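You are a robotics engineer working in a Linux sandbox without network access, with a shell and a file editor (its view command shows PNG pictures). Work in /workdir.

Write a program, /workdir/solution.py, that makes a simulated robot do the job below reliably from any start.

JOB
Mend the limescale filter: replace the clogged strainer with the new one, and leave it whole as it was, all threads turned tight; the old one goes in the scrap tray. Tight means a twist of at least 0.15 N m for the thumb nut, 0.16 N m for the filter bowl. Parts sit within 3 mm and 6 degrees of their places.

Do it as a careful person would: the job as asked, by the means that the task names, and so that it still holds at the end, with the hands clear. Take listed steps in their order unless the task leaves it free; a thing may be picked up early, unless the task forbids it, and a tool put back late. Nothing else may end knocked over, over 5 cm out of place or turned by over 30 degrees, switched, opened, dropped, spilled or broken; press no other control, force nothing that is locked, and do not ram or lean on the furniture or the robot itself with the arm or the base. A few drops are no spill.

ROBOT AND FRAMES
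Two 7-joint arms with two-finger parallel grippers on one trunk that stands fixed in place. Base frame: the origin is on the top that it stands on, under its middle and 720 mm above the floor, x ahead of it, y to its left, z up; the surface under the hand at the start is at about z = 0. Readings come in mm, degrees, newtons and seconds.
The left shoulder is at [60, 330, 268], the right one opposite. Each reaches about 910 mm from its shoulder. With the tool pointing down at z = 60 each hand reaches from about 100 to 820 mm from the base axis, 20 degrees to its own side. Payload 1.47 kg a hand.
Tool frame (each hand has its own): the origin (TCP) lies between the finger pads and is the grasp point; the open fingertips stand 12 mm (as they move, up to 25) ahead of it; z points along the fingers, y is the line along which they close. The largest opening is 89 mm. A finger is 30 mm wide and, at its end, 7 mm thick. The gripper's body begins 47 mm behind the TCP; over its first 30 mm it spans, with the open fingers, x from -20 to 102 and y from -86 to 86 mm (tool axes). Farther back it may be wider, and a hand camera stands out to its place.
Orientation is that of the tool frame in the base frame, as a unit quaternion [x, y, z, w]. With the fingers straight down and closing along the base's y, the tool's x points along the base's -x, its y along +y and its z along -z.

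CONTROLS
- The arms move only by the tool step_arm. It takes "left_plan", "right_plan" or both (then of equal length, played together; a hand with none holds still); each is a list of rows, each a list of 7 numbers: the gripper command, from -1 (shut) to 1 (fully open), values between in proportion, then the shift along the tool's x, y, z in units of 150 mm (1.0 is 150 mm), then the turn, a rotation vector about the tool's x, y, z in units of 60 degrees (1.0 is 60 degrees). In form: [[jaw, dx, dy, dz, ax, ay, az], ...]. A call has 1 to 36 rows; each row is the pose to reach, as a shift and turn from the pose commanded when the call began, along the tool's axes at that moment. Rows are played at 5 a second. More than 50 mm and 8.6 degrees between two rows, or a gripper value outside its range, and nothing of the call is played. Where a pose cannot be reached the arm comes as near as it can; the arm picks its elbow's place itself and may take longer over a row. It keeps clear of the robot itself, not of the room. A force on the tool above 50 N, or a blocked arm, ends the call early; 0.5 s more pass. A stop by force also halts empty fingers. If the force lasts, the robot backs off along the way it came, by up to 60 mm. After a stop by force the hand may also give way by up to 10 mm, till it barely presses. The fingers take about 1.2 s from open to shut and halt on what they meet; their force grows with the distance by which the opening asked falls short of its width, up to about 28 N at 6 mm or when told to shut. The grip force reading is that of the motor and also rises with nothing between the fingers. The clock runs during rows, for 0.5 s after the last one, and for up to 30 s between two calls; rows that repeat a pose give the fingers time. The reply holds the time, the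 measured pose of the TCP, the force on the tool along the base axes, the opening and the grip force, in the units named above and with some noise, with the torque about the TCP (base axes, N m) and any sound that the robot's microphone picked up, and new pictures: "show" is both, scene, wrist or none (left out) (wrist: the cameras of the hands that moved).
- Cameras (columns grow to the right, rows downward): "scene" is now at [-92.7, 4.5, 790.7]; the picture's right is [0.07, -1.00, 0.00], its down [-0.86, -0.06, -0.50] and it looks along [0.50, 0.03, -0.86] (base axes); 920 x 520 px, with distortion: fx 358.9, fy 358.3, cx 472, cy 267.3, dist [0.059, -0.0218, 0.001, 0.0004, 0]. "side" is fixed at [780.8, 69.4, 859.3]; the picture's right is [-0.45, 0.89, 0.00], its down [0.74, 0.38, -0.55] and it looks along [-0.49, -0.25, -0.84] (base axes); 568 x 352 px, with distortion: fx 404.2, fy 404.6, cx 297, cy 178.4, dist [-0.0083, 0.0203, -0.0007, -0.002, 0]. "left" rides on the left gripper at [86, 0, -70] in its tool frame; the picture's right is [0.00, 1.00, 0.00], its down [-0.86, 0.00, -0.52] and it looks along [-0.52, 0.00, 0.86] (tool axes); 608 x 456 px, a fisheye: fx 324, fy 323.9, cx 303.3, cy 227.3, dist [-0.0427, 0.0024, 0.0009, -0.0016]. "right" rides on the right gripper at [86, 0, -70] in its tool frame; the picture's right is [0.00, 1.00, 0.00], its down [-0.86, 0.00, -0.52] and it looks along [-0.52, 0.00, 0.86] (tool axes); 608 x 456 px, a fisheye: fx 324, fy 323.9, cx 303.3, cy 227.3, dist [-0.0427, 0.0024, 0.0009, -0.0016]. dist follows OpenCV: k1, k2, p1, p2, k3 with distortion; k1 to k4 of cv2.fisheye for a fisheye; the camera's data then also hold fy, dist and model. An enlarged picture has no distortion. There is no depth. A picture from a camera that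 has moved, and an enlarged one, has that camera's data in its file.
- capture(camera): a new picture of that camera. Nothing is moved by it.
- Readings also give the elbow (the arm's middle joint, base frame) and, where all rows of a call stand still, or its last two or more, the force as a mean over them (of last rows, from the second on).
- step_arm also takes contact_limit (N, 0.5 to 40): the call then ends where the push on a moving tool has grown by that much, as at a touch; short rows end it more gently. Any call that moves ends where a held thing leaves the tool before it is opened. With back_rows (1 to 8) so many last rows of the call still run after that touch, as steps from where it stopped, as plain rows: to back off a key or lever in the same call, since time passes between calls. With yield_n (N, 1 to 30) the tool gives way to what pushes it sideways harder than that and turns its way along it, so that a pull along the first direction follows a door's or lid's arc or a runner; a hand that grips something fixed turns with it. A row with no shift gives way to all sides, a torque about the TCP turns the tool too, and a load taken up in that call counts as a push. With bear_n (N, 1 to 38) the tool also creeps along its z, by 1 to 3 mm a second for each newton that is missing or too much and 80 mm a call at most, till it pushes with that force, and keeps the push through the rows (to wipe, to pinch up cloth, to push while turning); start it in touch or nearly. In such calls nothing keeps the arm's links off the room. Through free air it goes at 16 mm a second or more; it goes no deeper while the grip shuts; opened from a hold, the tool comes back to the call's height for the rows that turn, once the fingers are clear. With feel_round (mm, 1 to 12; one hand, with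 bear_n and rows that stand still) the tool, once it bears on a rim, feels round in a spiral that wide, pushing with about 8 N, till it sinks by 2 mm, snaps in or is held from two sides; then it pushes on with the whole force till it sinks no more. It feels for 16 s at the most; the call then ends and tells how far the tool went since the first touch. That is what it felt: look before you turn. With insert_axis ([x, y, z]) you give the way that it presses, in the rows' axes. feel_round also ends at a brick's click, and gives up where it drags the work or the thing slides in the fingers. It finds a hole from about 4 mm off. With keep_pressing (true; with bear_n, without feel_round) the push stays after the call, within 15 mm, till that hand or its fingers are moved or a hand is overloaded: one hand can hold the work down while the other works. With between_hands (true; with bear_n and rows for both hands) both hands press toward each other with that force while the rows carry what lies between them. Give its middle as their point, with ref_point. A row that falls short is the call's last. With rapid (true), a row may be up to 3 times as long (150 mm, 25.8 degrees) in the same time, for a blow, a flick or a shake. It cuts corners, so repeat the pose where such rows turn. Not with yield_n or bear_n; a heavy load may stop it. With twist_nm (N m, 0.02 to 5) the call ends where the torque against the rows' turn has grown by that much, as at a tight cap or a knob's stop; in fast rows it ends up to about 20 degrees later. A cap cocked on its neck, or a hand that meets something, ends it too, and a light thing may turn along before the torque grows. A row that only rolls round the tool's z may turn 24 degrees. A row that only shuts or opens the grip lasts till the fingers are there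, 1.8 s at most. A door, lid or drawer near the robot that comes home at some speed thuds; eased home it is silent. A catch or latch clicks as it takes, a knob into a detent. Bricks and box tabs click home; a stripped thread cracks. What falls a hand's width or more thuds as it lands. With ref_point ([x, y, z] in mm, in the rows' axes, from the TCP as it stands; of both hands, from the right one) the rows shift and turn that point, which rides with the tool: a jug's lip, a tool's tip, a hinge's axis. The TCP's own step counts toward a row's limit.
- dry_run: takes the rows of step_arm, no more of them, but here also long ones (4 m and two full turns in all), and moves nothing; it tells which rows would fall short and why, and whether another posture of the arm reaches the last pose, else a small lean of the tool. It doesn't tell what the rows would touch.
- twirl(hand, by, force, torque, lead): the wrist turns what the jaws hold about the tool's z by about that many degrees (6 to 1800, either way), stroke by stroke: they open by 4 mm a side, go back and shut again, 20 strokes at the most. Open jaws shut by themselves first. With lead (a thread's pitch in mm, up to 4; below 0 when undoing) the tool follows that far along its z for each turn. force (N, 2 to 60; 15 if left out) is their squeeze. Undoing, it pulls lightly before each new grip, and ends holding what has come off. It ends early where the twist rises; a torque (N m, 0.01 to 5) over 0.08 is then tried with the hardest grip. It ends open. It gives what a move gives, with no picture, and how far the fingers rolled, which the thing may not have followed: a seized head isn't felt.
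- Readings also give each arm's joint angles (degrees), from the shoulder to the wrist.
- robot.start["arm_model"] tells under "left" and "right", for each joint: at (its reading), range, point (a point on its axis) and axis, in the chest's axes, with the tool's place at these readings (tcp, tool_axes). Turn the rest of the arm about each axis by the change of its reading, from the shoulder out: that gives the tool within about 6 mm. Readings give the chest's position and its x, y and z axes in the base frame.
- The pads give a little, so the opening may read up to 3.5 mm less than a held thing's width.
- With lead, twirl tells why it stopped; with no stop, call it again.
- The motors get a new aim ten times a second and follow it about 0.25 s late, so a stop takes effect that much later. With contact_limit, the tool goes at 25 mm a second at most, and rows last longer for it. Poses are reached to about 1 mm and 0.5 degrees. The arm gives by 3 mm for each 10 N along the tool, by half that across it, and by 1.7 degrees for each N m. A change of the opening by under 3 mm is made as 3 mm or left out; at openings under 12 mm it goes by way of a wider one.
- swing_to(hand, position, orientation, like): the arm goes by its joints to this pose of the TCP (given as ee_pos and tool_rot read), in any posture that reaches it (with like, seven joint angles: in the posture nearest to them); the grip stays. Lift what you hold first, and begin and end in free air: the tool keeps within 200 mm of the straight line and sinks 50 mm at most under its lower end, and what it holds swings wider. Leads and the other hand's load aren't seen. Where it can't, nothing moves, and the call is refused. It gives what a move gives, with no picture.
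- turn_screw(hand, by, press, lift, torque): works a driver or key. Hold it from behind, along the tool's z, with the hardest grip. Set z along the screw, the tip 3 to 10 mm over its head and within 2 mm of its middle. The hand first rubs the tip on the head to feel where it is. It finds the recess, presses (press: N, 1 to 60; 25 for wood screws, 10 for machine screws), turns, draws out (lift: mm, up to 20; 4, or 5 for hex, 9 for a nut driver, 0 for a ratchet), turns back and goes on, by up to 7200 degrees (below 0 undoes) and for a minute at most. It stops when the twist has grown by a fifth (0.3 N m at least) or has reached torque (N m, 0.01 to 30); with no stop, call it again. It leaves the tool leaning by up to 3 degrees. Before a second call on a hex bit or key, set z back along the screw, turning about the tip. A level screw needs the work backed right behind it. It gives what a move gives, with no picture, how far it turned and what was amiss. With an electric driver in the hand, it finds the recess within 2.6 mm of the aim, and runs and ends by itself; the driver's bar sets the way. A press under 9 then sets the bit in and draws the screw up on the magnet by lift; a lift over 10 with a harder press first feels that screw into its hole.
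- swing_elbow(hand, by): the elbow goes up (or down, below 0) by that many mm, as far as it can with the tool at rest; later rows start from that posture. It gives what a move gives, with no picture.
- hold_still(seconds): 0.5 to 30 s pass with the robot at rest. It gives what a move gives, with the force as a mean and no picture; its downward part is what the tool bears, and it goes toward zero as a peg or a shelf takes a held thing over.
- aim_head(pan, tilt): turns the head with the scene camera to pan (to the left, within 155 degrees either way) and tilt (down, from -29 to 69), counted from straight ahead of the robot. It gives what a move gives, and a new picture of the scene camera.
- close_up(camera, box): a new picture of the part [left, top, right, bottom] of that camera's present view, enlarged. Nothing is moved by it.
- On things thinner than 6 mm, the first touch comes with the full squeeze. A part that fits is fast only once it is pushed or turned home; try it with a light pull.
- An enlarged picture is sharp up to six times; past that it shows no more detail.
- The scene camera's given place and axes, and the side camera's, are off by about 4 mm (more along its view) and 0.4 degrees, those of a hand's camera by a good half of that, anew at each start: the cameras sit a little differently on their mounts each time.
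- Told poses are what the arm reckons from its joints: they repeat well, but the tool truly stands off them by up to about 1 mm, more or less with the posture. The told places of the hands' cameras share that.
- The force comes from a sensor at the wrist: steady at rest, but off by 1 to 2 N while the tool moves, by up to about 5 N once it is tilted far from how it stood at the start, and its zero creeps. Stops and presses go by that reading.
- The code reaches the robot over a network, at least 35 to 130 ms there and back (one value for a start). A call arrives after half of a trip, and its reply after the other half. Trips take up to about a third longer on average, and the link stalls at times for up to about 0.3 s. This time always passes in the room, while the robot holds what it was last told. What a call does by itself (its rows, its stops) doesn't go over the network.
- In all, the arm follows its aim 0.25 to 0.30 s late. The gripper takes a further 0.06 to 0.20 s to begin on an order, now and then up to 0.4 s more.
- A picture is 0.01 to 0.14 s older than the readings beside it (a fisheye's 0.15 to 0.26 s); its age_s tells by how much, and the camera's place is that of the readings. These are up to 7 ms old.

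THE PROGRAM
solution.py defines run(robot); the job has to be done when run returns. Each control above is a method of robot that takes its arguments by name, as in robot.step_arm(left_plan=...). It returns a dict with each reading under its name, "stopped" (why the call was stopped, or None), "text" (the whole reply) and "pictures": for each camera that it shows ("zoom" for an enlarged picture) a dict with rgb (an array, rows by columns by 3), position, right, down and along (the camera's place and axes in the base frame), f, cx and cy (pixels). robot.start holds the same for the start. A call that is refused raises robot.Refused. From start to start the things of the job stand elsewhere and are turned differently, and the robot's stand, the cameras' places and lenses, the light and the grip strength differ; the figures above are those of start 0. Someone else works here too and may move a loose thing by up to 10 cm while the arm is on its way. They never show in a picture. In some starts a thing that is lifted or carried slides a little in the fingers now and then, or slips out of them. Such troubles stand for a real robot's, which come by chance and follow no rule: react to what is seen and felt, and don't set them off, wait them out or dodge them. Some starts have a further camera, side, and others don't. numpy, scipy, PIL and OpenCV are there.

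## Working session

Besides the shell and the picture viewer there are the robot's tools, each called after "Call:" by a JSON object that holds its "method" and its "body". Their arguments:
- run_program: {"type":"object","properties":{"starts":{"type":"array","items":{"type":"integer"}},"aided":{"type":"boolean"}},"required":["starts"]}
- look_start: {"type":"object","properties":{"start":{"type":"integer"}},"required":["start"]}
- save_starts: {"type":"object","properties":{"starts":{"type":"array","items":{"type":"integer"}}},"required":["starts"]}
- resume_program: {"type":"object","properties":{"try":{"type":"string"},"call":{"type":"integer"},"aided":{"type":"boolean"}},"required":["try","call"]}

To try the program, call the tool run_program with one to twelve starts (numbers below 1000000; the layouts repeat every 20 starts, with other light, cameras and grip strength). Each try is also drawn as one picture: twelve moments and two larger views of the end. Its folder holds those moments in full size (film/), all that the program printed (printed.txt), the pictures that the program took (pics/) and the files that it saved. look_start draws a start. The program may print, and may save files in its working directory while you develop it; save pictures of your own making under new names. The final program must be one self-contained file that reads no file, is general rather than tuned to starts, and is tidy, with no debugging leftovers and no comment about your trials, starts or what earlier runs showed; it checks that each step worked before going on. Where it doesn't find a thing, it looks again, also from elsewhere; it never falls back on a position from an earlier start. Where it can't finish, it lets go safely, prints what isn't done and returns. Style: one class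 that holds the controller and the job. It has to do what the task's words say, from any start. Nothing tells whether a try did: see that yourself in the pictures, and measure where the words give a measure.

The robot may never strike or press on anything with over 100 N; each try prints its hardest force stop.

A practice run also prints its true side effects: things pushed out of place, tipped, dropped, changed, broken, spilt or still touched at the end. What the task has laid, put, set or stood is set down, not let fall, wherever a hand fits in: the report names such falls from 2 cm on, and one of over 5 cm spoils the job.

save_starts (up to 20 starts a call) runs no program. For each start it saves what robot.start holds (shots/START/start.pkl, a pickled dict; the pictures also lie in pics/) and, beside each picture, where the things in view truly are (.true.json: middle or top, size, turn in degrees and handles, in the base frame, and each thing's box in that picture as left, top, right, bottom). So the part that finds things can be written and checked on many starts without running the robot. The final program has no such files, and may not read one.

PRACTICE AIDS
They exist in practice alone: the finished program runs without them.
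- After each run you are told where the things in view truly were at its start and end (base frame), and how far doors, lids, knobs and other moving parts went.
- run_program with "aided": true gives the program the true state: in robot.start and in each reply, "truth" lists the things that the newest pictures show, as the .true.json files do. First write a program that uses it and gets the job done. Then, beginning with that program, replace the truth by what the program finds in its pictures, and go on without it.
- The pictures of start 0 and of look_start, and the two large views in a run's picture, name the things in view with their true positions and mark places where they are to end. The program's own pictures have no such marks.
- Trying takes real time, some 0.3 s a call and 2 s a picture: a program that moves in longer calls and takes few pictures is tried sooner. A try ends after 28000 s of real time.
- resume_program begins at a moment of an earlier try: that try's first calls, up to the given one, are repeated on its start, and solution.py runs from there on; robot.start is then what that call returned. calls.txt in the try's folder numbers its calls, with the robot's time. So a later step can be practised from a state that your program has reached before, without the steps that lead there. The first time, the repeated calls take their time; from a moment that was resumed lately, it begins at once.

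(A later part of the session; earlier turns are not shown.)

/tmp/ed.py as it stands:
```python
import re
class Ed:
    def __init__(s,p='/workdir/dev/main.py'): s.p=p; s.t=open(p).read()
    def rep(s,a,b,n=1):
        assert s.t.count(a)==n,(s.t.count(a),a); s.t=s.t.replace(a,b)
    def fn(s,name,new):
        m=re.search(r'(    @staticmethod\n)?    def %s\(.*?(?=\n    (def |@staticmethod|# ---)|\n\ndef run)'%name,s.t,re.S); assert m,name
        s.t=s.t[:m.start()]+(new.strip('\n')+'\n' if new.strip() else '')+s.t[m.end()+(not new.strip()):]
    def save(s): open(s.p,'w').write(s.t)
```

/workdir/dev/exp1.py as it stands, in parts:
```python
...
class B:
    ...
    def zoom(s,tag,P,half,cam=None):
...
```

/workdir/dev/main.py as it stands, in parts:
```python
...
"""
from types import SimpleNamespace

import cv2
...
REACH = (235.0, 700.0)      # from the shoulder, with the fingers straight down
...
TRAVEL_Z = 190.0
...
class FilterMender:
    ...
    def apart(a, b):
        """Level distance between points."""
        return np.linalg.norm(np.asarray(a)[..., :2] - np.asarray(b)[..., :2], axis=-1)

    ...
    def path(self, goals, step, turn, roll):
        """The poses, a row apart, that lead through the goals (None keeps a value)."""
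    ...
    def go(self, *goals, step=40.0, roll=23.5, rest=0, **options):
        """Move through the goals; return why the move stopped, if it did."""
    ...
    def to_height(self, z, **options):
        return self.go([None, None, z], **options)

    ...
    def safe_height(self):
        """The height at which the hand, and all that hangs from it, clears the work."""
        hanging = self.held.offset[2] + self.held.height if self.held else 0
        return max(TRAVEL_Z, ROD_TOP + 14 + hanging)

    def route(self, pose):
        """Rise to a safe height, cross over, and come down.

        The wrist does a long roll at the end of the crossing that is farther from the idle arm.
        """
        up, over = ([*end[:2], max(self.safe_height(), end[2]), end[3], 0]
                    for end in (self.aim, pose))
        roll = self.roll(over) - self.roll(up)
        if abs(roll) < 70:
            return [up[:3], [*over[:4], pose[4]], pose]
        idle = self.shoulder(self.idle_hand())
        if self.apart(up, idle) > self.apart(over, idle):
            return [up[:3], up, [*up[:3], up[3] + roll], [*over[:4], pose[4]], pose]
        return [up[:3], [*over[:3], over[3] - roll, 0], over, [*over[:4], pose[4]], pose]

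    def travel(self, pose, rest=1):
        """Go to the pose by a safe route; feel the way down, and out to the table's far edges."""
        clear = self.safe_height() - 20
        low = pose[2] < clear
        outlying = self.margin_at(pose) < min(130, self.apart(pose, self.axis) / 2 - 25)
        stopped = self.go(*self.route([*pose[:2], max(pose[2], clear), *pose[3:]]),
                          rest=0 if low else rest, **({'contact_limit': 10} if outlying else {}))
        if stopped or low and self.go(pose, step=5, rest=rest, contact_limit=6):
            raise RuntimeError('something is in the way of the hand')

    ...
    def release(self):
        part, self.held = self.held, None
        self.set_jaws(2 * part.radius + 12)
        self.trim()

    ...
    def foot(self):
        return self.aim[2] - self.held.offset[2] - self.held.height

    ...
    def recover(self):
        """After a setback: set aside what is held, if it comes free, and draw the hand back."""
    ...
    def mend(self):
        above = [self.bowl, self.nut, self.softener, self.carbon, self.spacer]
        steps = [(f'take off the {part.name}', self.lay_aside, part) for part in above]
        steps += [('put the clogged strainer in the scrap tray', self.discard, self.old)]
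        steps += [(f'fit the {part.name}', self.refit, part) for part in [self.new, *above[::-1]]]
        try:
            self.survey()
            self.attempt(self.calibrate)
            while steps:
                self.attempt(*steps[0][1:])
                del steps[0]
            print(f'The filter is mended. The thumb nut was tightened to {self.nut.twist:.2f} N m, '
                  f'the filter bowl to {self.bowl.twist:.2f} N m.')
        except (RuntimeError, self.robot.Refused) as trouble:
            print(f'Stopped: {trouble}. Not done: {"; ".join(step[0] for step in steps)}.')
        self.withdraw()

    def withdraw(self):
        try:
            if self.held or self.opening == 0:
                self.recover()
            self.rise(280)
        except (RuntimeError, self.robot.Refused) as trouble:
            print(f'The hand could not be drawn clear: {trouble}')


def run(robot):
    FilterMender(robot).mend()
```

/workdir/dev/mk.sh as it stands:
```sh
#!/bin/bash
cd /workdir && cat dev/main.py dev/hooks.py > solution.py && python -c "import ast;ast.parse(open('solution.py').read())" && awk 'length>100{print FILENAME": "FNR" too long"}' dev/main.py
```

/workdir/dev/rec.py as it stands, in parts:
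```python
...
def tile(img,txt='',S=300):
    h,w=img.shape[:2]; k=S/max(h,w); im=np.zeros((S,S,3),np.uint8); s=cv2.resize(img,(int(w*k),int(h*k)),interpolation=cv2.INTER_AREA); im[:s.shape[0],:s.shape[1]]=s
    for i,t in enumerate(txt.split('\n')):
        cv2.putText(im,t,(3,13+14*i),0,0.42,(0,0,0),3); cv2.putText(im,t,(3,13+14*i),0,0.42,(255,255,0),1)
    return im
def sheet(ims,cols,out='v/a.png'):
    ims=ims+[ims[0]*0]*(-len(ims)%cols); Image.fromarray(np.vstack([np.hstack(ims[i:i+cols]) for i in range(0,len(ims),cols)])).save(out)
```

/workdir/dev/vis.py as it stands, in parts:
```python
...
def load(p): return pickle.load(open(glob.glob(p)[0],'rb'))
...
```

Call:
{"method": "run_program", "body": {"starts": [2000,2021,2042,2063,2084,2105,2126,2147,2168,2189,2213,2235]}}

```text
start 2000: the program ran to its end; ended at 633 s after 404 calls; force stops 0; side effects: none; picture: runs/038_start2000/film.png
truly, at the start (base frame, mm): filter head middle [406.0, -92.0, 60.0], turned -91.0 degrees; new strainer middle [365.0, 209.0, 16.0], turned -69.0 degrees; spacer disc middle [406.0, -92.0, 60.0], turned -91.0 degrees; carbon cartridge middle [406.0, -92.0, 75.0], turned -91.0 degrees; softener cartridge middle [406.0, -92.0, 97.0], turned -91.0 degrees; thumb nut middle [406.0, -92.0, 114.0], turned -91.0 degrees; filter bowl middle [406.0, -92.0, 84.0], turned -91.0 degrees; clogged strainer middle [406.0, -92.0, 45.0], turned -91.0 degrees; filter scrap tray top [339.0, -243.0, 5.0], turned -90.0 degrees; scrap tray middle [339.0, -243.0, 13.0], turned -90.0 degrees; wet flannel middle [497.0, -730.0, 55.0], its own corners [[623.0, -712.0, 43.0], [536.0, -708.0, 43.0], [350.0, -761.0, 43.0], [543.0, -824.0, 44.0]], 49% lying open;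 limescale filter leaflet middle [610.0, 0.0, 133.0], turned -89.0 degrees; spares tray middle [365.0, 209.0, 8.0], turned -69.0 degrees
truly, at the end (base frame, mm): filter head middle [406.0, -92.0, 60.0], turned -91.0 degrees; new strainer middle [407.0, -92.0, 45.0], turned -98.0 degrees; spacer disc middle [406.0, -92.0, 60.0], turned -90.0 degrees; carbon cartridge middle [406.0, -92.0, 75.0], turned -91.0 degrees; softener cartridge middle [407.0, -92.0, 97.0], turned -91.0 degrees; thumb nut middle [406.0, -92.0, 114.0], turned 117.0 degrees; filter bowl middle [406.0, -92.0, 84.0], turned 0.0 degrees; clogged strainer middle [339.0, -243.0, 16.0], turned -104.0 degrees; filter scrap tray top [339.0, -243.0, 5.0], turned -90.0 degrees; limescale filter leaflet middle [610.0, 0.0, 133.0], turned -89.0 degrees; scrap tray middle [339.0, -243.0, 13.0], turned -90.0 degrees; spares tray middle [365.0, 209.0, 8.0], turned -69.0 degrees
The filter is mended. The thumb nut was tightened to 0.36 N m, the filter bowl to 0.30 N m.

start 2021: the program ran to its end; ended at 626 s after 420 calls; force stops 0; side effects: none; picture: runs/038_start2021/film.png
truly, at the start (base frame, mm): filter head middle [245.0, 148.0, 60.0], turned -108.0 degrees; new strainer middle [244.0, 305.0, 16.0], turned -90.0 degrees; spacer disc middle [245.0, 148.0, 60.0], turned -108.0 degrees; carbon cartridge middle [245.0, 148.0, 75.0], turned -108.0 degrees; softener cartridge middle [245.0, 148.0, 97.0], turned -108.0 degrees; thumb nut middle [245.0, 148.0, 114.0], turned -108.0 degrees; filter bowl middle [245.0, 148.0, 84.0], turned -108.0 degrees; clogged strainer middle [245.0, 148.0, 45.0], turned -108.0 degrees; filter scrap tray top [253.0, -143.0, 5.0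], turned -90.0 degrees; limescale filter leaflet middle [526.0, 110.0, 133.0], turned -90.0 degrees; spares tray middle [244.0, 305.0, 8.0], turned -90.0 degrees; scrap tray middle [253.0, -143.0, 13.0], turned -90.0 degrees
truly, at the end (base frame, mm): filter head middle [245.0, 148.0, 60.0], turned -108.0 degrees; new strainer middle [245.0, 148.0, 45.0], turned -95.0 degrees; spacer disc middle [245.0, 148.0, 60.0], turned -79.0 degrees; carbon cartridge middle [245.0, 148.0, 75.0], turned -110.0 degrees; softener cartridge middle [245.0, 148.0, 97.0], turned -79.0 degrees; thumb nut middle [245.0, 148.0, 114.0], turned -11.0 degrees; filter bowl middle [245.0, 148.0, 84.0], turned -2.0 degrees; clogged strainer middle [251.0, -141.0, 16.0], turned -132.0 degrees; filter scrap tray top [253.0, -143.0, 5.0], turned -90.0 degrees; spares tray middle [244.0, 305.0, 8.0], turned -90.0 degrees; limescale filter leaflet middle [526.0, 110.0, 133.0], turned -90.0 degrees; scrap tray middle [253.0, -143.0, 13.0], turned -90.0 degrees
The filter is mended. The thumb nut was tightened to 0.31 N m, the filter bowl to 0.29 N m.

start 2042: the program ran to its end; ended at 689 s after 440 calls; force stops 0; side effects: none; picture: runs/038_start2042/film.png
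truly, at the start (base frame, mm): filter head middle [357.0, -98.0, 60.0], turned -42.0 degrees; new strainer middle [161.0, 84.0, 16.0], turned -33.0 degrees; spacer disc middle [357.0, -98.0, 60.0], turned -42.0 degrees; carbon cartridge middle [357.0, -98.0, 75.0], turned -42.0 degrees; softener cartridge middle [357.0, -98.0, 97.0], turned -42.0 degrees; thumb nut middle [357.0, -98.0, 114.0], turned -42.0 degrees; filter bowl middle [357.0, -98.0, 84.0], turned -42.0 degrees; clogged strainer middle [357.0, -98.0, 45.0], turned -42.0 degrees; filter scrap tray top [463.0, -213.0, 5.0], turned -55.0 degrees; limescale filter leaflet middle [483.0, 106.0, 133.0], turned -49.0 degrees; scrap tray middle [463.0, -213.0, 13.0], turned -55.0 degrees; wet flannel middle [903.0, -483.0, 55.0], its own corners [[980.0, -381.0, 43.0], [915.0, -440.0, 43.0], [821.0, -609.0, 43.0], [1001.0, -517.0, 44.0]], 49% lying open; damp guest towel middle [724.0, -721.0, 55.0], its own corners [[767.0, -635.0, 43.0], [658.0, -666.0, 43.0], [677.0, -898.0, 43.0], [867.0, -728.0, 44.0]], 49% lying open
truly, at the end (base frame, mm): filter head middle [357.0, -99.0, 60.0], turned -42.0 degrees; new strainer middle [358.0, -98.0, 45.0], turned -73.0 degrees; spacer disc middle [358.0, -99.0, 60.0], turned 172.0 degrees; carbon cartridge middle [357.0, -98.0, 75.0], turned 30.0 degrees; softener cartridge middle [357.0, -99.0, 97.0], turned 25.0 degrees; thumb nut middle [357.0, -99.0, 114.0], turned 144.0 degrees; filter bowl middle [357.0, -99.0, 84.0], turned 67.0 degrees; clogged strainer middle [467.0, -219.0, 16.0], turned -65.0 degrees; filter scrap tray top [463.0, -213.0, 5.0], turned -55.0 degrees; limescale filter leaflet middle [483.0, 106.0, 133.0], turned -49.0 degrees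; scrap tray middle [463.0, -213.0, 13.0], turned -55.0 degrees; spares tray middle [161.0, 84.0, 8.0], turned -33.0 degrees
Trying again: the fingers missed the carbon cartridge
The filter is mended. The thumb nut was tightened to 0.44 N m, the filter bowl to 0.29 N m.

start 2063: the program ran to its end; ended at 644 s after 417 calls; force stops 0; side effects: none; picture: runs/038_start2063/film.png
truly, at the start (base frame, mm): filter head middle [373.0, -113.0, 60.0], turned -32.0 degrees; new strainer middle [167.0, 43.0, 16.0], turned -31.0 degrees; spacer disc middle [373.0, -113.0, 60.0], turned -32.0 degrees; carbon cartridge middle [373.0, -113.0, 75.0], turned -32.0 degrees; softener cartridge middle [373.0, -113.0, 97.0], turned -32.0 degrees; thumb nut middle [373.0, -113.0, 114.0], turned -32.0 degrees; filter bowl middle [373.0, -113.0, 84.0], turned -32.0 degrees; clogged strainer middle [373.0, -113.0, 45.0], turned -32.0 degrees; filter scrap tray top [482.0, -275.0, 5.0], turned -45.0 degrees; scrap tray middle [482.0, -275.0, 13.0], turned -45.0 degrees; limescale filter leaflet middle [513.0, 96.0, 133.0], turned -47.0 degrees; wet flannel middle [939.0, -519.0, 55.0], its own corners [[1015.0, -416.0, 43.0], [950.0, -475.0, 43.0], [857.0, -644.0, 43.0], [1037.0, -552.0, 44.0]], 49% lying open
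truly, at the end (base frame, mm): filter head middle [373.0, -113.0, 60.0], turned -32.0 degrees; new strainer middle [372.0, -113.0, 45.0], turned -71.0 degrees; spacer disc middle [373.0, -112.0, 60.0], turned -62.0 degrees; carbon cartridge middle [373.0, -113.0, 75.0], turned -2.0 degrees; softener cartridge middle [372.0, -112.0, 97.0], turned -88.0 degrees; thumb nut middle [373.0, -113.0, 114.0], turned 176.0 degrees; filter bowl middle [373.0, -113.0, 84.0], turned 76.0 degrees; clogged strainer middle [481.0, -273.0, 16.0], turned -59.0 degrees; filter scrap tray top [482.0, -275.0, 5.0], turned -45.0 degrees; limescale filter leaflet middle [513.0, 96.0, 133.0], turned -47.0 degrees; scrap tray middle [482.0, -275.0, 13.0], turned -45.0 degrees; spares tray middle [167.0, 43.0, 8.0], turned -31.0 degrees
The filter is mended. The thumb nut was tightened to 0.33 N m, the filter bowl to 0.30 N m.

start 2084: the program ran to its end; ended at 756 s after 472 calls; force stops 0; side effects: none; picture: runs/038_start2084/film.png
truly, at the start (base frame, mm): filter head middle [365.0, -114.0, 60.0], turned -62.0 degrees; new strainer middle [205.0, 36.0, 16.0], turned -72.0 degrees; spacer disc middle [365.0, -114.0, 60.0], turned -62.0 degrees; carbon cartridge middle [365.0, -114.0, 75.0], turned -62.0 degrees; softener cartridge middle [365.0, -114.0, 97.0], turned -62.0 degrees; thumb nut middle [365.0, -114.0, 114.0], turned -62.0 degrees; filter bowl middle [365.0, -114.0, 84.0], turned -62.0 degrees; clogged strainer middle [365.0, -114.0, 45.0], turned -62.0 degrees; filter scrap tray top [491.0, -279.0, 5.0], turned -45.0 degrees; limescale filter leaflet middle [519.0, 81.0, 133.0], turned -42.0 degrees; scrap tray middle [491.0, -279.0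, 13.0], turned -45.0 degrees; spares tray middle [205.0, 36.0, 8.0], turned -72.0 degrees
truly, at the end (base frame, mm): filter head middle [365.0, -114.0, 60.0], turned -62.0 degrees; new strainer middle [365.0, -114.0, 45.0], turned -106.0 degrees; spacer disc middle [366.0, -114.0, 60.0], turned -2.0 degrees; carbon cartridge middle [365.0, -115.0, 75.0], turned -62.0 degrees; softener cartridge middle [366.0, -114.0, 97.0], turned 89.0 degrees; thumb nut middle [365.0, -114.0, 114.0], turned 146.0 degrees; filter bowl middle [365.0, -114.0, 84.0], turned 51.0 degrees; clogged strainer middle [493.0, -279.0, 16.0], turned -91.0 degrees; filter scrap tray top [491.0, -279.0, 5.0], turned -45.0 degrees; limescale filter leaflet middle [519.0, 81.0, 133.0], turned -42.0 degrees; scrap tray middle [491.0, -279.0, 13.0], turned -45.0 degrees; spares tray middle [205.0, 36.0, 8.0], turned -72.0 degrees
Trying again: the fingers missed the filter bowl
The filter is mended. The thumb nut was tightened to 0.35 N m, the filter bowl to 0.29 N m.

start 2105: the program ran to its end; ended at 651 s after 408 calls; force stops 0; side effects: none; picture: runs/038_start2105/film.png
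truly, at the start (base frame, mm): filter head middle [214.0, 126.0, 60.0], turned -78.0 degrees; new strainer middle [255.0, 308.0, 16.0], turned -71.0 degrees; spacer disc middle [214.0, 126.0, 60.0], turned -78.0 degrees; carbon cartridge middle [214.0, 126.0, 75.0], turned -78.0 degrees; softener cartridge middle [214.0, 126.0, 97.0], turned -78.0 degrees; thumb nut middle [214.0, 126.0, 114.0], turned -78.0 degrees; filter bowl middle [214.0, 126.0, 84.0], turned -78.0 degrees; clogged strainer middle [214.0, 126.0, 45.0], turned -78.0 degrees; filter scrap tray top [279.0, -137.0, 5.0], turned -99.0 degrees; limescale filter leaflet middle [519.0, 116.0, 133.0], turned -88.0 degrees; scrap tray middle [279.0, -137.0, 13.0], turned -99.0 degrees; spares tray middle [255.0, 308.0, 8.0], turned -71.0 degrees
truly, at the end (base frame, mm): filter head middle [214.0, 126.0, 60.0], turned -78.0 degrees; new strainer middle [214.0, 127.0, 45.0], turned -72.0 degrees; spacer disc middle [214.0, 127.0, 60.0], turned -79.0 degrees; carbon cartridge middle [214.0, 127.0, 75.0], turned -79.0 degrees; softener cartridge middle [214.0, 127.0, 97.0], turned -79.0 degrees; thumb nut middle [214.0, 126.0, 114.0], turned 98.0 degrees; filter bowl middle [214.0, 126.0, 84.0], turned 30.0 degrees; clogged strainer middle [277.0, -137.0, 16.0], turned -108.0 degrees; filter scrap tray top [279.0, -137.0, 5.0], turned -99.0 degrees; spares tray middle [255.0, 308.0, 8.0], turned -71.0 degrees; limescale filter leaflet middle [519.0, 116.0, 133.0], turned -88.0 degrees; scrap tray middle [279.0, -137.0, 13.0], turned -99.0 degrees
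The filter is mended. The thumb nut was tightened to 0.41 N m, the filter bowl to 0.29 N m.

start 2126: the program ran to its end; ended at 778 s after 447 calls; force stops 0; side effects: none; picture: runs/038_start2126/film.png
truly, at the start (base frame, mm): filter head middle [233.0, 133.0, 60.0], turned -97.0 degrees; new strainer middle [259.0, 298.0, 16.0], turned -90.0 degrees; spacer disc middle [233.0, 133.0, 60.0], turned -97.0 degrees; carbon cartridge middle [233.0, 133.0, 75.0], turned -97.0 degrees; softener cartridge middle [233.0, 133.0, 97.0], turned -97.0 degrees; thumb nut middle [233.0, 133.0, 114.0], turned -97.0 degrees; filter bowl middle [233.0, 133.0, 84.0], turned -97.0 degrees; clogged strainer middle [233.0, 133.0, 45.0], turned -97.0 degrees; filter scrap tray top [272.0, -168.0, 5.0], turned -106.0 degrees; limescale filter leaflet middle [506.0, 104.0, 133.0], turned -98.0 degrees; spares tray middle [259.0, 298.0, 8.0], turned -90.0 degrees; scrap tray middle [272.0, -168.0, 13.0], turned -106.0 degrees
truly, at the end (base frame, mm): filter head middle [233.0, 133.0, 60.0], turned -97.0 degrees; new strainer middle [233.0, 133.0, 45.0], turned -94.0 degrees; spacer disc middle [234.0, 133.0, 60.0], turned -52.0 degrees; carbon cartridge middle [233.0, 134.0, 75.0], turned -51.0 degrees; softener cartridge middle [233.0, 134.0, 97.0], turned -172.0 degrees; thumb nut middle [233.0, 133.0, 114.0], turned 91.0 degrees; filter bowl middle [233.0, 133.0, 84.0], turned 11.0 degrees; clogged strainer middle [272.0, -168.0, 16.0], turned -129.0 degrees; filter scrap tray top [273.0, -168.0, 5.0], turned -106.0 degrees; spares tray middle [259.0, 298.0, 8.0], turned -90.0 degrees; limescale filter leaflet middle [506.0, 104.0, 133.0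], turned -98.0 degrees; scrap tray middle [273.0, -168.0, 13.0], turned -106.0 degrees
Trying again: something lies under the carbon cartridge
The filter is mended. The thumb nut was tightened to 0.25 N m, the filter bowl to 0.31 N m.

start 2147: the program ran to its end; ended at 649 s after 442 calls; force stops 0; side effects: none; picture: runs/038_start2147/film.png
truly, at the start (base frame, mm): filter head middle [325.0, -34.0, 60.0], turned -28.0 degrees; new strainer middle [169.0, 33.0, 16.0], turned -42.0 degrees; spacer disc middle [325.0, -34.0, 60.0], turned -28.0 degrees; carbon cartridge middle [325.0, -34.0, 75.0], turned -28.0 degrees; softener cartridge middle [325.0, -34.0, 97.0], turned -28.0 degrees; thumb nut middle [325.0, -34.0, 114.0], turned -28.0 degrees; filter bowl middle [325.0, -34.0, 84.0], turned -28.0 degrees; clogged strainer middle [325.0, -34.0, 45.0], turned -28.0 degrees; filter scrap tray top [531.0, -280.0, 5.0], turned -51.0 degrees; scrap tray middle [531.0, -280.0, 13.0], turned -51.0 degrees; limescale filter leaflet middle [516.0, 93.0, 133.0], turned -46.0 degrees; wet flannel middle [939.0, -519.0, 55.0], its own corners [[1015.0, -416.0, 43.0], [950.0, -475.0, 43.0], [857.0, -644.0, 43.0], [1037.0, -552.0, 44.0]], 49% lying open; spares tray middle [169.0, 33.0, 8.0], turned -42.0 degrees
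truly, at the end (base frame, mm): filter head middle [325.0, -34.0, 60.0], turned -28.0 degrees; new strainer middle [325.0, -34.0, 45.0], turned -68.0 degrees; spacer disc middle [326.0, -34.0, 60.0], turned -28.0 degrees; carbon cartridge middle [326.0, -35.0, 75.0], turned -43.0 degrees; softener cartridge middle [325.0, -34.0, 97.0], turned -88.0 degrees; thumb nut middle [325.0, -34.0, 114.0], turned -172.0 degrees; filter bowl middle [325.0, -34.0, 84.0], turned 81.0 degrees; clogged strainer middle [529.0, -278.0, 16.0], turned -69.0 degrees; filter scrap tray top [531.0, -280.0, 5.0], turned -51.0 degrees; limescale filter leaflet middle [516.0, 93.0, 133.0], turned -46.0 degrees; spares tray middle [169.0, 33.0, 8.0], turned -42.0 degrees; scrap tray middle [531.0, -280.0, 13.0], turned -51.0 degrees
The filter is mended. The thumb nut was tightened to 0.33 N m, the filter bowl to 0.28 N m.

start 2168: the program ran to its end; ended at 661 s after 419 calls; force stops 0; side effects: none; picture: runs/038_start2168/film.png
truly, at the start (base frame, mm): filter head middle [231.0, 139.0, 60.0], turned -99.0 degrees; new strainer middle [261.0, 306.0, 16.0], turned -93.0 degrees; spacer disc middle [231.0, 139.0, 60.0], turned -99.0 degrees; carbon cartridge middle [231.0, 139.0, 75.0], turned -99.0 degrees; softener cartridge middle [231.0, 139.0, 97.0], turned -99.0 degrees; thumb nut middle [231.0, 139.0, 114.0], turned -99.0 degrees; filter bowl middle [231.0, 139.0, 84.0], turned -99.0 degrees; clogged strainer middle [231.0, 139.0, 45.0], turned -99.0 degrees; filter scrap tray top [274.0, -155.0, 5.0], turned -101.0 degrees; limescale filter leaflet middle [508.0, 77.0, 133.0], turned -85.0 degrees; spares tray middle [261.0, 306.0, 8.0],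 turned -93.0 degrees; scrap tray middle [274.0, -155.0, 13.0], turned -101.0 degrees
truly, at the end (base frame, mm): filter head middle [231.0, 139.0, 60.0], turned -99.0 degrees; new strainer middle [231.0, 139.0, 45.0], turned -95.0 degrees; spacer disc middle [232.0, 139.0, 60.0], turned -159.0 degrees; carbon cartridge middle [232.0, 140.0, 75.0], turned -159.0 degrees; softener cartridge middle [231.0, 139.0, 97.0], turned -100.0 degrees; thumb nut middle [231.0, 139.0, 114.0], turned 88.0 degrees; filter bowl middle [231.0, 139.0, 84.0], turned 11.0 degrees; clogged strainer middle [274.0, -154.0, 16.0], turned -129.0 degrees; filter scrap tray top [274.0, -155.0, 5.0], turned -101.0 degrees; spares tray middle [261.0, 306.0, 8.0], turned -93.0 degrees; limescale filter leaflet middle [508.0, 77.0, 133.0], turned -85.0 degrees; scrap tray middle [274.0, -155.0, 13.0], turned -101.0 degrees
The filter is mended. The thumb nut was tightened to 0.39 N m, the filter bowl to 0.29 N m.

start 2189: the program ran to its end; ended at 668 s after 418 calls; force stops 0; side effects: none; picture: runs/038_start2189/film.png
truly, at the start (base frame, mm): filter head middle [217.0, 132.0, 60.0], turned -128.0 degrees; new strainer middle [240.0, 322.0, 16.0], turned -95.0 degrees; spacer disc middle [217.0, 132.0, 60.0], turned -128.0 degrees; carbon cartridge middle [217.0, 132.0, 75.0], turned -128.0 degrees; softener cartridge middle [217.0, 132.0, 97.0], turned -128.0 degrees; thumb nut middle [217.0, 132.0, 114.0], turned -128.0 degrees; filter bowl middle [217.0, 132.0, 84.0], turned -128.0 degrees; clogged strainer middle [217.0, 132.0, 45.0], turned -128.0 degrees; filter scrap tray top [267.0, -125.0, 5.0], turned -90.0 degrees; limescale filter leaflet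 middle [507.0, 77.0, 133.0], turned -97.0 degrees; spares tray middle [240.0, 322.0, 8.0], turned -95.0 degrees; scrap tray middle [267.0, -125.0, 13.0], turned -90.0 degrees
truly, at the end (base frame, mm): filter head middle [217.0, 132.0, 60.0], turned -128.0 degrees; new strainer middle [217.0, 132.0, 45.0], turned -99.0 degrees; spacer disc middle [218.0, 132.0, 60.0], turned -98.0 degrees; carbon cartridge middle [217.0, 132.0, 75.0], turned -128.0 degrees; softener cartridge middle [217.0, 132.0, 97.0], turned -22.0 degrees; thumb nut middle [217.0, 132.0, 114.0], turned 77.0 degrees; filter bowl middle [217.0, 132.0, 84.0], turned -21.0 degrees; clogged strainer middle [270.0, -126.0, 16.0], turned -155.0 degrees; filter scrap tray top [267.0, -125.0, 5.0], turned -90.0 degrees; spares tray middle [240.0, 322.0, 8.0], turned -95.0 degrees; limescale filter leaflet middle [507.0, 77.0, 133.0], turned -97.0 degrees; scrap tray middle [267.0, -125.0, 13.0], turned -90.0 degrees
The filter is mended. The thumb nut was tightened to 0.27 N m, the filter bowl to 0.29 N m.

start 2213: the program ran to its end; ended at 379 s after 444 calls; force stops 0; side effects: filter strainer is still touched; picture: runs/038_start2213/film.png
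truly, at the start (base frame, mm): filter head middle [215.0, 144.0, 60.0], turned -100.0 degrees; new strainer middle [297.0, 338.0, 16.0], turned -73.0 degrees; spacer disc middle [215.0, 144.0, 60.0], turned -100.0 degrees; carbon cartridge middle [215.0, 144.0, 75.0], turned -100.0 degrees; softener cartridge middle [215.0, 144.0, 97.0], turned -100.0 degrees; thumb nut middle [215.0, 144.0, 114.0], turned -100.0 degrees; filter bowl middle [215.0, 144.0, 84.0], turned -100.0 degrees; clogged strainer middle [215.0, 144.0, 45.0], turned -100.0 degrees; filter scrap tray top [328.0, -106.0, 5.0], turned -98.0 degrees; limescale filter leaflet middle [576.0, 164.0, 133.0], turned -90.0 degrees; scrap tray middle [328.0, -106.0, 13.0], turned -98.0 degrees; spares tray middle [297.0, 338.0, 8.0], turned -73.0 degrees
truly, at the end (base frame, mm): filter head middle [215.0, 144.0, 60.0], turned -100.0 degrees; new strainer middle [297.0, 337.0, 141.0], turned -73.0 degrees; spacer disc middle [405.0, -15.0, 4.0], turned -130.0 degrees; carbon cartridge middle [201.0, -64.0, 11.0], turned -109.0 degrees; softener cartridge middle [279.0, 30.0, 11.0], turned -143.0 degrees; thumb nut middle [200.0, 15.0, 6.0], turned 127.0 degrees; filter bowl middle [390.0, 135.0, 58.0], turned -12.0 degrees; clogged strainer middle [327.0, -106.0, 16.0], turned -132.0 degrees; filter scrap tray top [327.0, -107.0, 5.0], turned -98.0 degrees; spares tray middle [297.0, 338.0, 8.0], turned -73.0 degrees; limescale filter leaflet middle [576.0, 164.0, 133.0], turned -90.0 degrees
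Trying again: the place for the new strainer is out of reach
Trying again: the place for the new strainer is out of reach
Trying again: the place for the new strainer is out of reach
Trying again: the place for the new strainer is out of reach
Trying again: the place for the new strainer is out of reach
Trying again: the place for the new strainer is out of reach
Trying again: the place for the new strainer is out of reach
Trying again: the place for the new strainer is out of reach
Trying again: the place for the new strainer is out of reach
Stopped: the place for the new strainer is out of reach. Not done: fit the new strainer; fit the spacer disc; fit the carbon cartridge; fit the softener cartridge; fit the thumb nut; fit the filter bowl.
The hand could not be drawn clear: the place for the new strainer is out of reach

start 2235: the program ran to its end; ended at 671 s after 441 calls; force stops 0; side effects: none; picture: runs/038_start2235/film.png
truly, at the start (base frame, mm): filter head middle [417.0, -71.0, 60.0], turned -74.0 degrees; new strainer middle [377.0, 204.0, 16.0], turned -88.0 degrees; spacer disc middle [417.0, -71.0, 60.0], turned -74.0 degrees; carbon cartridge middle [417.0, -71.0, 75.0], turned -74.0 degrees; softener cartridge middle [417.0, -71.0, 97.0], turned -74.0 degrees; thumb nut middle [417.0, -71.0, 114.0], turned -74.0 degrees; filter bowl middle [417.0, -71.0, 84.0], turned -74.0 degrees; clogged strainer middle [417.0, -71.0, 45.0], turned -74.0 degrees; filter scrap tray top [376.0, -242.0, 5.0], turned -86.0 degrees; scrap tray middle [376.0, -242.0, 13.0], turned -86.0 degrees; spares tray middle [377.0, 204.0, 8.0], turned -88.0 degrees; limescale filter leaflet middle [617.0, -13.0, 133.0], turned -94.0 degrees
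truly, at the end (base frame, mm): filter head middle [416.0, -71.0, 60.0], turned -75.0 degrees; new strainer middle [415.0, -72.0, 45.0], turned -106.0 degrees; spacer disc middle [416.0, -71.0, 60.0], turned -77.0 degrees; carbon cartridge middle [416.0, -71.0, 75.0], turned -76.0 degrees; softener cartridge middle [416.0, -71.0, 97.0], turned -106.0 degrees; thumb nut middle [416.0, -71.0, 114.0], turned 83.0 degrees; filter bowl middle [416.0, -71.0, 84.0], turned 32.0 degrees; clogged strainer middle [375.0, -240.0, 16.0], turned -96.0 degrees; filter scrap tray top [376.0, -242.0, 5.0], turned -86.0 degrees; limescale filter leaflet middle [617.0, -13.0, 133.0], turned -94.0 degrees; scrap tray middle [376.0, -242.0, 13.0], turned -86.0 degrees; spares tray middle [377.0, 204.0, 8.0], turned -88.0 degrees
The filter is mended. The thumb nut was tightened to 0.41 N m, the filter bowl to 0.29 N m.
```

```bash
cd /workdir && awk '{print $1,$2,$4}' runs/038_start2213/calls.txt | sed -n '205,900p' | uniq -c -f2 | tail -22; python - <<'EOF'
import glob,json,numpy as np
for f in sorted(glob.glob('/workdir/runs/038_start2213/pics/*.json'))[-4:]:
    j=json.load(open(f)); print(f[-16:],{k:np.round(j[k],2).tolist() for k in j if k in('position','along','right')})
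EOF
ls runs/038_start2213/film runs/038_start2126/film; python -c "
import pickle;s=pickle.load(open('/workdir/shots/13/start.pkl','rb'));print(s['arm_model']['right'], s['chest position'], s['chest axes'])"
```

```text
      1 205 329.4 close_up
      1 206 329.9 dry_run
      1 207 332.7 step_arm
      1 208 332.8 capture
      1 209 332.9 dry_run
      2 210 334.1 step_arm
      1 212 338.6 close_up
      1 213 339.2 dry_run
      4 214 340.4 step_arm
      1 218 344.6 dry_run
      1 219 346.6 step_arm
      1 220 346.6 capture
      6 221 346.9 dry_run
      2 227 350.6 step_arm
      1 229 354.9 close_up
      1 230 355.4 dry_run
      3 231 358.4 step_arm
      1 234 362.4 close_up
     19 235 363.1 dry_run
      1 254 368.7 step_arm
    190 255 368.9 dry_run
cs/246_zoom.json {'position': [255.7, -58.5, 152.4], 'right': [0.57, 0.82, 0.0], 'along': [0.42, -0.3, -0.86]}
s/255_right.json {'position': [255.9, -58.9, 261.1], 'right': [0.57, 0.82, -0.0], 'along': [0.42, -0.3, -0.86]}
cs/264_zoom.json {'position': [260.3, 387.2, 176.5], 'right': [0.76, 0.65, 0.0], 'along': [0.22, -0.25, -0.94]}
cs/270_zoom.json {'position': [240.1, 403.4, 142.5], 'right': [0.76, 0.64, 0.0], 'along': [0.34, -0.4, -0.85]}
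runs/038_start2126/film:
00_0s.png
01_22s.png
02_60s.png
03_83s.png
04_106s.png
05_162s.png
06_206s.png
07_317s.png
08_419s.png
09_525s.png
10_720s.png
11_778s.png

runs/038_start2213/film:
00_0s.png
01_22s.png
02_41s.png
03_64s.png
04_85s.png
05_106s.png
06_136s.png
07_167s.png
08_214s.png
09_268s.png
10_323s.png
11_379s.png
{'at': [15.79, 15.08, 23.66, 93.32, -6.27, 72.92, -139.41], 'range': [[-175.0, 175.0], [-116.0, 118.0], [-175.0, 175.0], [-3.0, 181.0], [-175.0, 175.0], [-95.0, 178.0], [-175.0, 175.0]], 'point': [[60.0, -330.0, 0.0], [60.0, -330.0, 0.0], [133.4, -309.3, 282.9], [172.3, -276.3, 270.4], [443.7, -55.1, 243.5], [443.7, -55.1, 243.5], [501.4, -5.7, 146.5]], 'axis': [[0.0, 0.0, 1.0], [-0.2721, 0.9623, 0.0], [0.2504, 0.0708, 0.9656], [-0.6221, 0.776, 0.1044], [0.7261, 0.6217, -0.2938], [-0.6503, 0.7596, 0.0001], [0.0, 0.0001, -1.0]], 'slides': [False, False, False, False, False, False, False], 'tcp': [501.4, -5.7, -3.3], 'tool_axes': [[-1.0, 0.0005, 0.0], [0.0005, 1.0, 0.0001], [0.0, 0.0001, -1.0]]} [-0.3, 0.1, 268.0] [[1.0, 0.0, 0.0], [0.0, 1.0, 0.0], [0.0, 0.0, 1.0]]
```

View /workdir/runs/038_start2213/film.png

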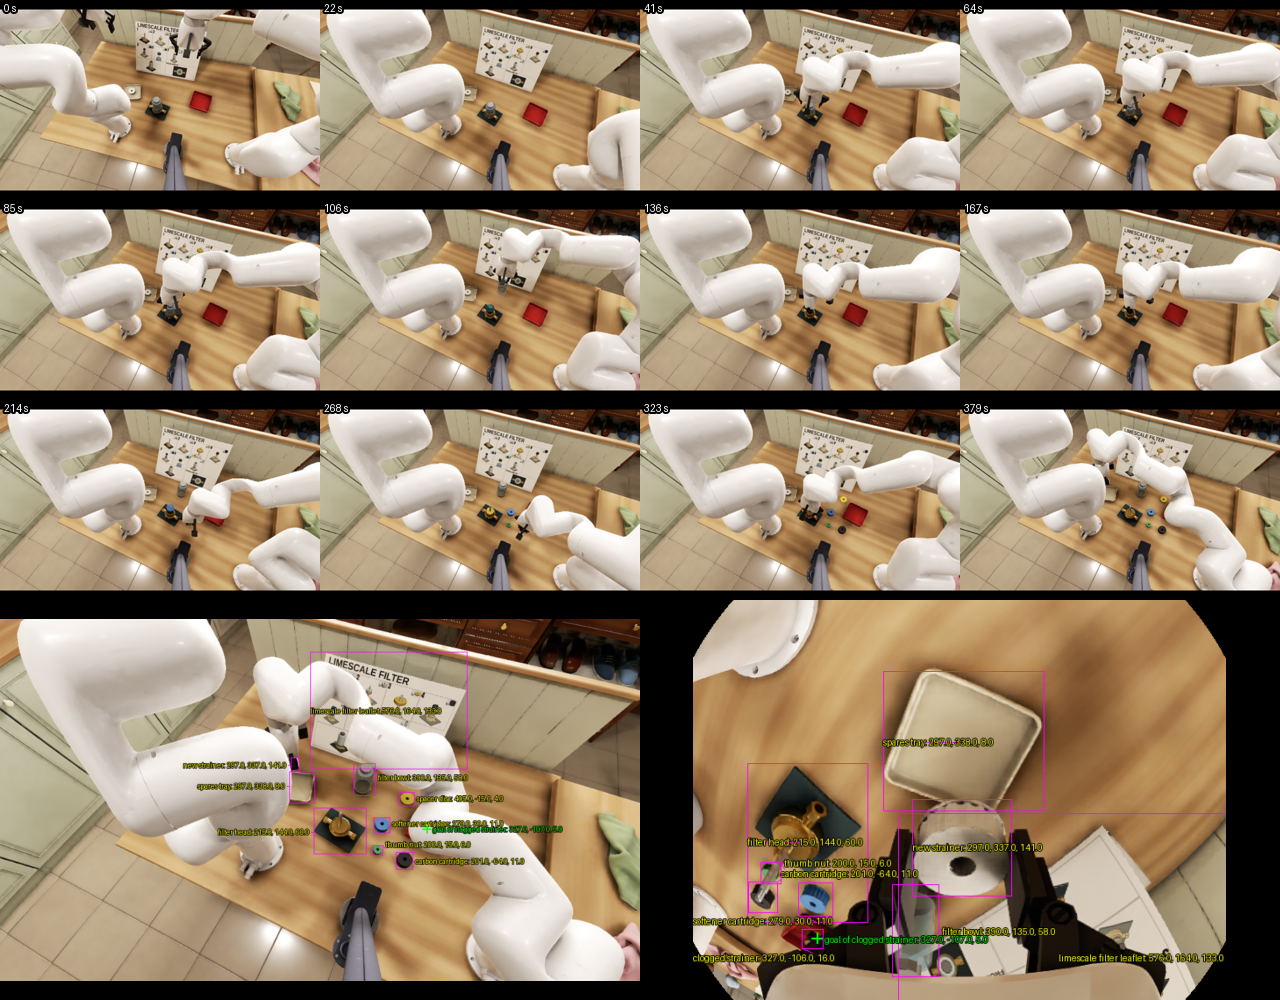

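```bash
cd /workdir && python - <<'EOF'
import glob,json,numpy as np,sys
sys.path.insert(0,'dev')
from rec import *
fs=sorted(glob.glob('/workdir/runs/038_start2126/pics/*zoom.json'));ims=[]
for f in fs:
    j=json.load(open(f)); p=np.array(j['position']); a=np.array(j['along']); q=p+a*125
    if q[2]<70 and len(ims)<8: print(f[-14:],q.round()); ims.append(tile(np.array(Image.open(f[:-4]+'png').convert('RGB')),f[-14:-10]+str(q.round())))
sheet(ims,4)
EOF
```

```text
/164_zoom.json [315. 217.  23.]
/183_zoom.json [316.  56.  29.]
/203_zoom.json [ 352. -248.   30.]
/212_zoom.json [341. 289.  26.]
/223_zoom.json [340. 288.  43.]
/228_zoom.json [340. 289.  23.]
/232_zoom.json [329. 165.  28.]
/251_zoom.json [ 312. -306.   26.]
```

View /workdir/v/a.png

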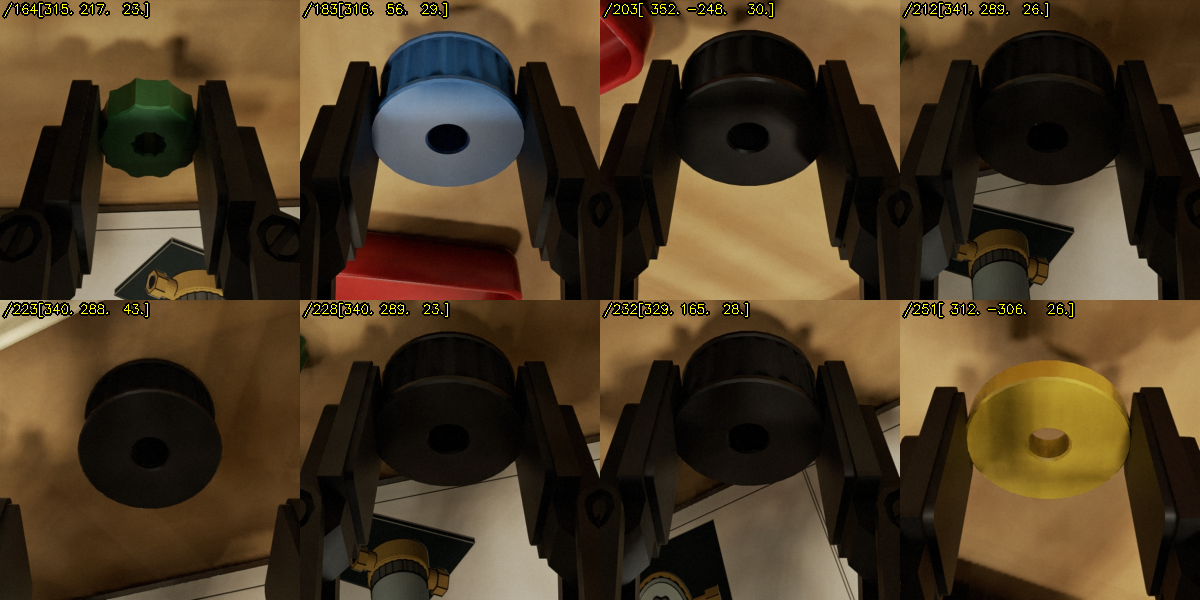

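```bash
cd /workdir && cat > /tmp/e34.py <<'EOF'
import sys; sys.path.insert(0,'/tmp')
from ed import Ed
e=Ed()
e.fn('rise','''
    def above(self, pose, z):
        """The pose raised to this height at least, and drawn in as far as the arm needs for it."""
        if pose[2] >= z:
            return list(pose)
        shoulder = self.shoulder(self.hand)
        share = min(1, (REACH[1] + 15 - (z - 20) ** 2 / 1100) / self.apart(pose, shoulder))
        return [*(shoulder + share * (pose[:3] - shoulder))[:2], z, *pose[3:]]

    def rise(self, z):
        """Draw the hand up to this height at least, and set it upright once it is clear."""
        clear = self.above(self.aim, TRAVEL_Z)
        self.go(clear, [*clear[:4], 0], self.above(clear, z)[:3], step=20)
''')
e.rep('''        up, over = ([*end[:2], max(self.safe_height(), end[2]), end[3], 0]
                    for end in (self.aim, pose))
''','''        up, over = ([*self.above(end, self.safe_height())[:4], 0] for end in (self.aim, pose))
''')
e.rep('''        stopped = self.go(*self.route([*pose[:2], max(pose[2], clear), *pose[3:]]),
                          rest=0 if low else rest, **({'contact_limit': 10} if outlying else {}))
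''','''        stopped = self.go(*self.route(self.above(pose, clear)), rest=0 if low else rest,
                          **({'contact_limit': 10} if outlying else {}))
''')
e.fn('withdraw','''
    def withdraw(self):
        """Draw the hand clear. What can't be set aside is lowered onto what is under it."""
        with suppress(RuntimeError, self.robot.Refused):
            if self.held or self.opening == 0:
                self.recover()
        with suppress(RuntimeError, self.robot.Refused):
            if self.held:
                self.to_height(self.aim[2] - self.foot(), step=3, contact_limit=3)
                self.release()
        try:
            self.rise(280)
        except (RuntimeError, self.robot.Refused) as trouble:
            print(f'The hand could not be drawn clear: {trouble}')
''')
e.rep('from types import SimpleNamespace\n','from contextlib import suppress\nfrom types import SimpleNamespace\n')
e.rep("        above = [self.bowl, self.nut, self.softener, self.carbon, self.spacer]","        upper = [self.bowl, self.nut, self.softener, self.carbon, self.spacer]")
e.rep("self.lay_aside, part) for part in above]","self.lay_aside, part) for part in upper]")
e.rep("*above[::-1]","*upper[::-1]")
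e.save()
EOF
python /tmp/e34.py && dev/mk.sh && python -c "import solution" && tail -42 dev/main.py
```

```text
                if remaining < TRIES - 1:
                    self.recover()
                return step(*arguments)
            except (RuntimeError, self.robot.Refused) as trouble:
                if not remaining:
                    raise
                print(f'Trying again: {trouble}')

    def mend(self):
        upper = [self.bowl, self.nut, self.softener, self.carbon, self.spacer]
        steps = [(f'take off the {part.name}', self.lay_aside, part) for part in upper]
        steps += [('put the clogged strainer in the scrap tray', self.discard, self.old)]
        steps += [(f'fit the {part.name}', self.refit, part) for part in [self.new, *upper[::-1]]]
        try:
            self.survey()
            self.attempt(self.calibrate)
            while steps:
                self.attempt(*steps[0][1:])
                del steps[0]
            print(f'The filter is mended. The thumb nut was tightened to {self.nut.twist:.2f} N m, '
                  f'the filter bowl to {self.bowl.twist:.2f} N m.')
        except (RuntimeError, self.robot.Refused) as trouble:
            print(f'Stopped: {trouble}. Not done: {"; ".join(step[0] for step in steps)}.')
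        self.withdraw()

    def withdraw(self):
        """Draw the hand clear. What can't be set aside is lowered onto what is under it."""
        with suppress(RuntimeError, self.robot.Refused):
            if self.held or self.opening == 0:
                self.recover()
        with suppress(RuntimeError, self.robot.Refused):
            if self.held:
                self.to_height(self.aim[2] - self.foot(), step=3, contact_limit=3)
                self.release()
        try:
            self.rise(280)
        except (RuntimeError, self.robot.Refused) as trouble:
            print(f'The hand could not be drawn clear: {trouble}')


def run(robot):
    FilterMender(robot).mend()
```

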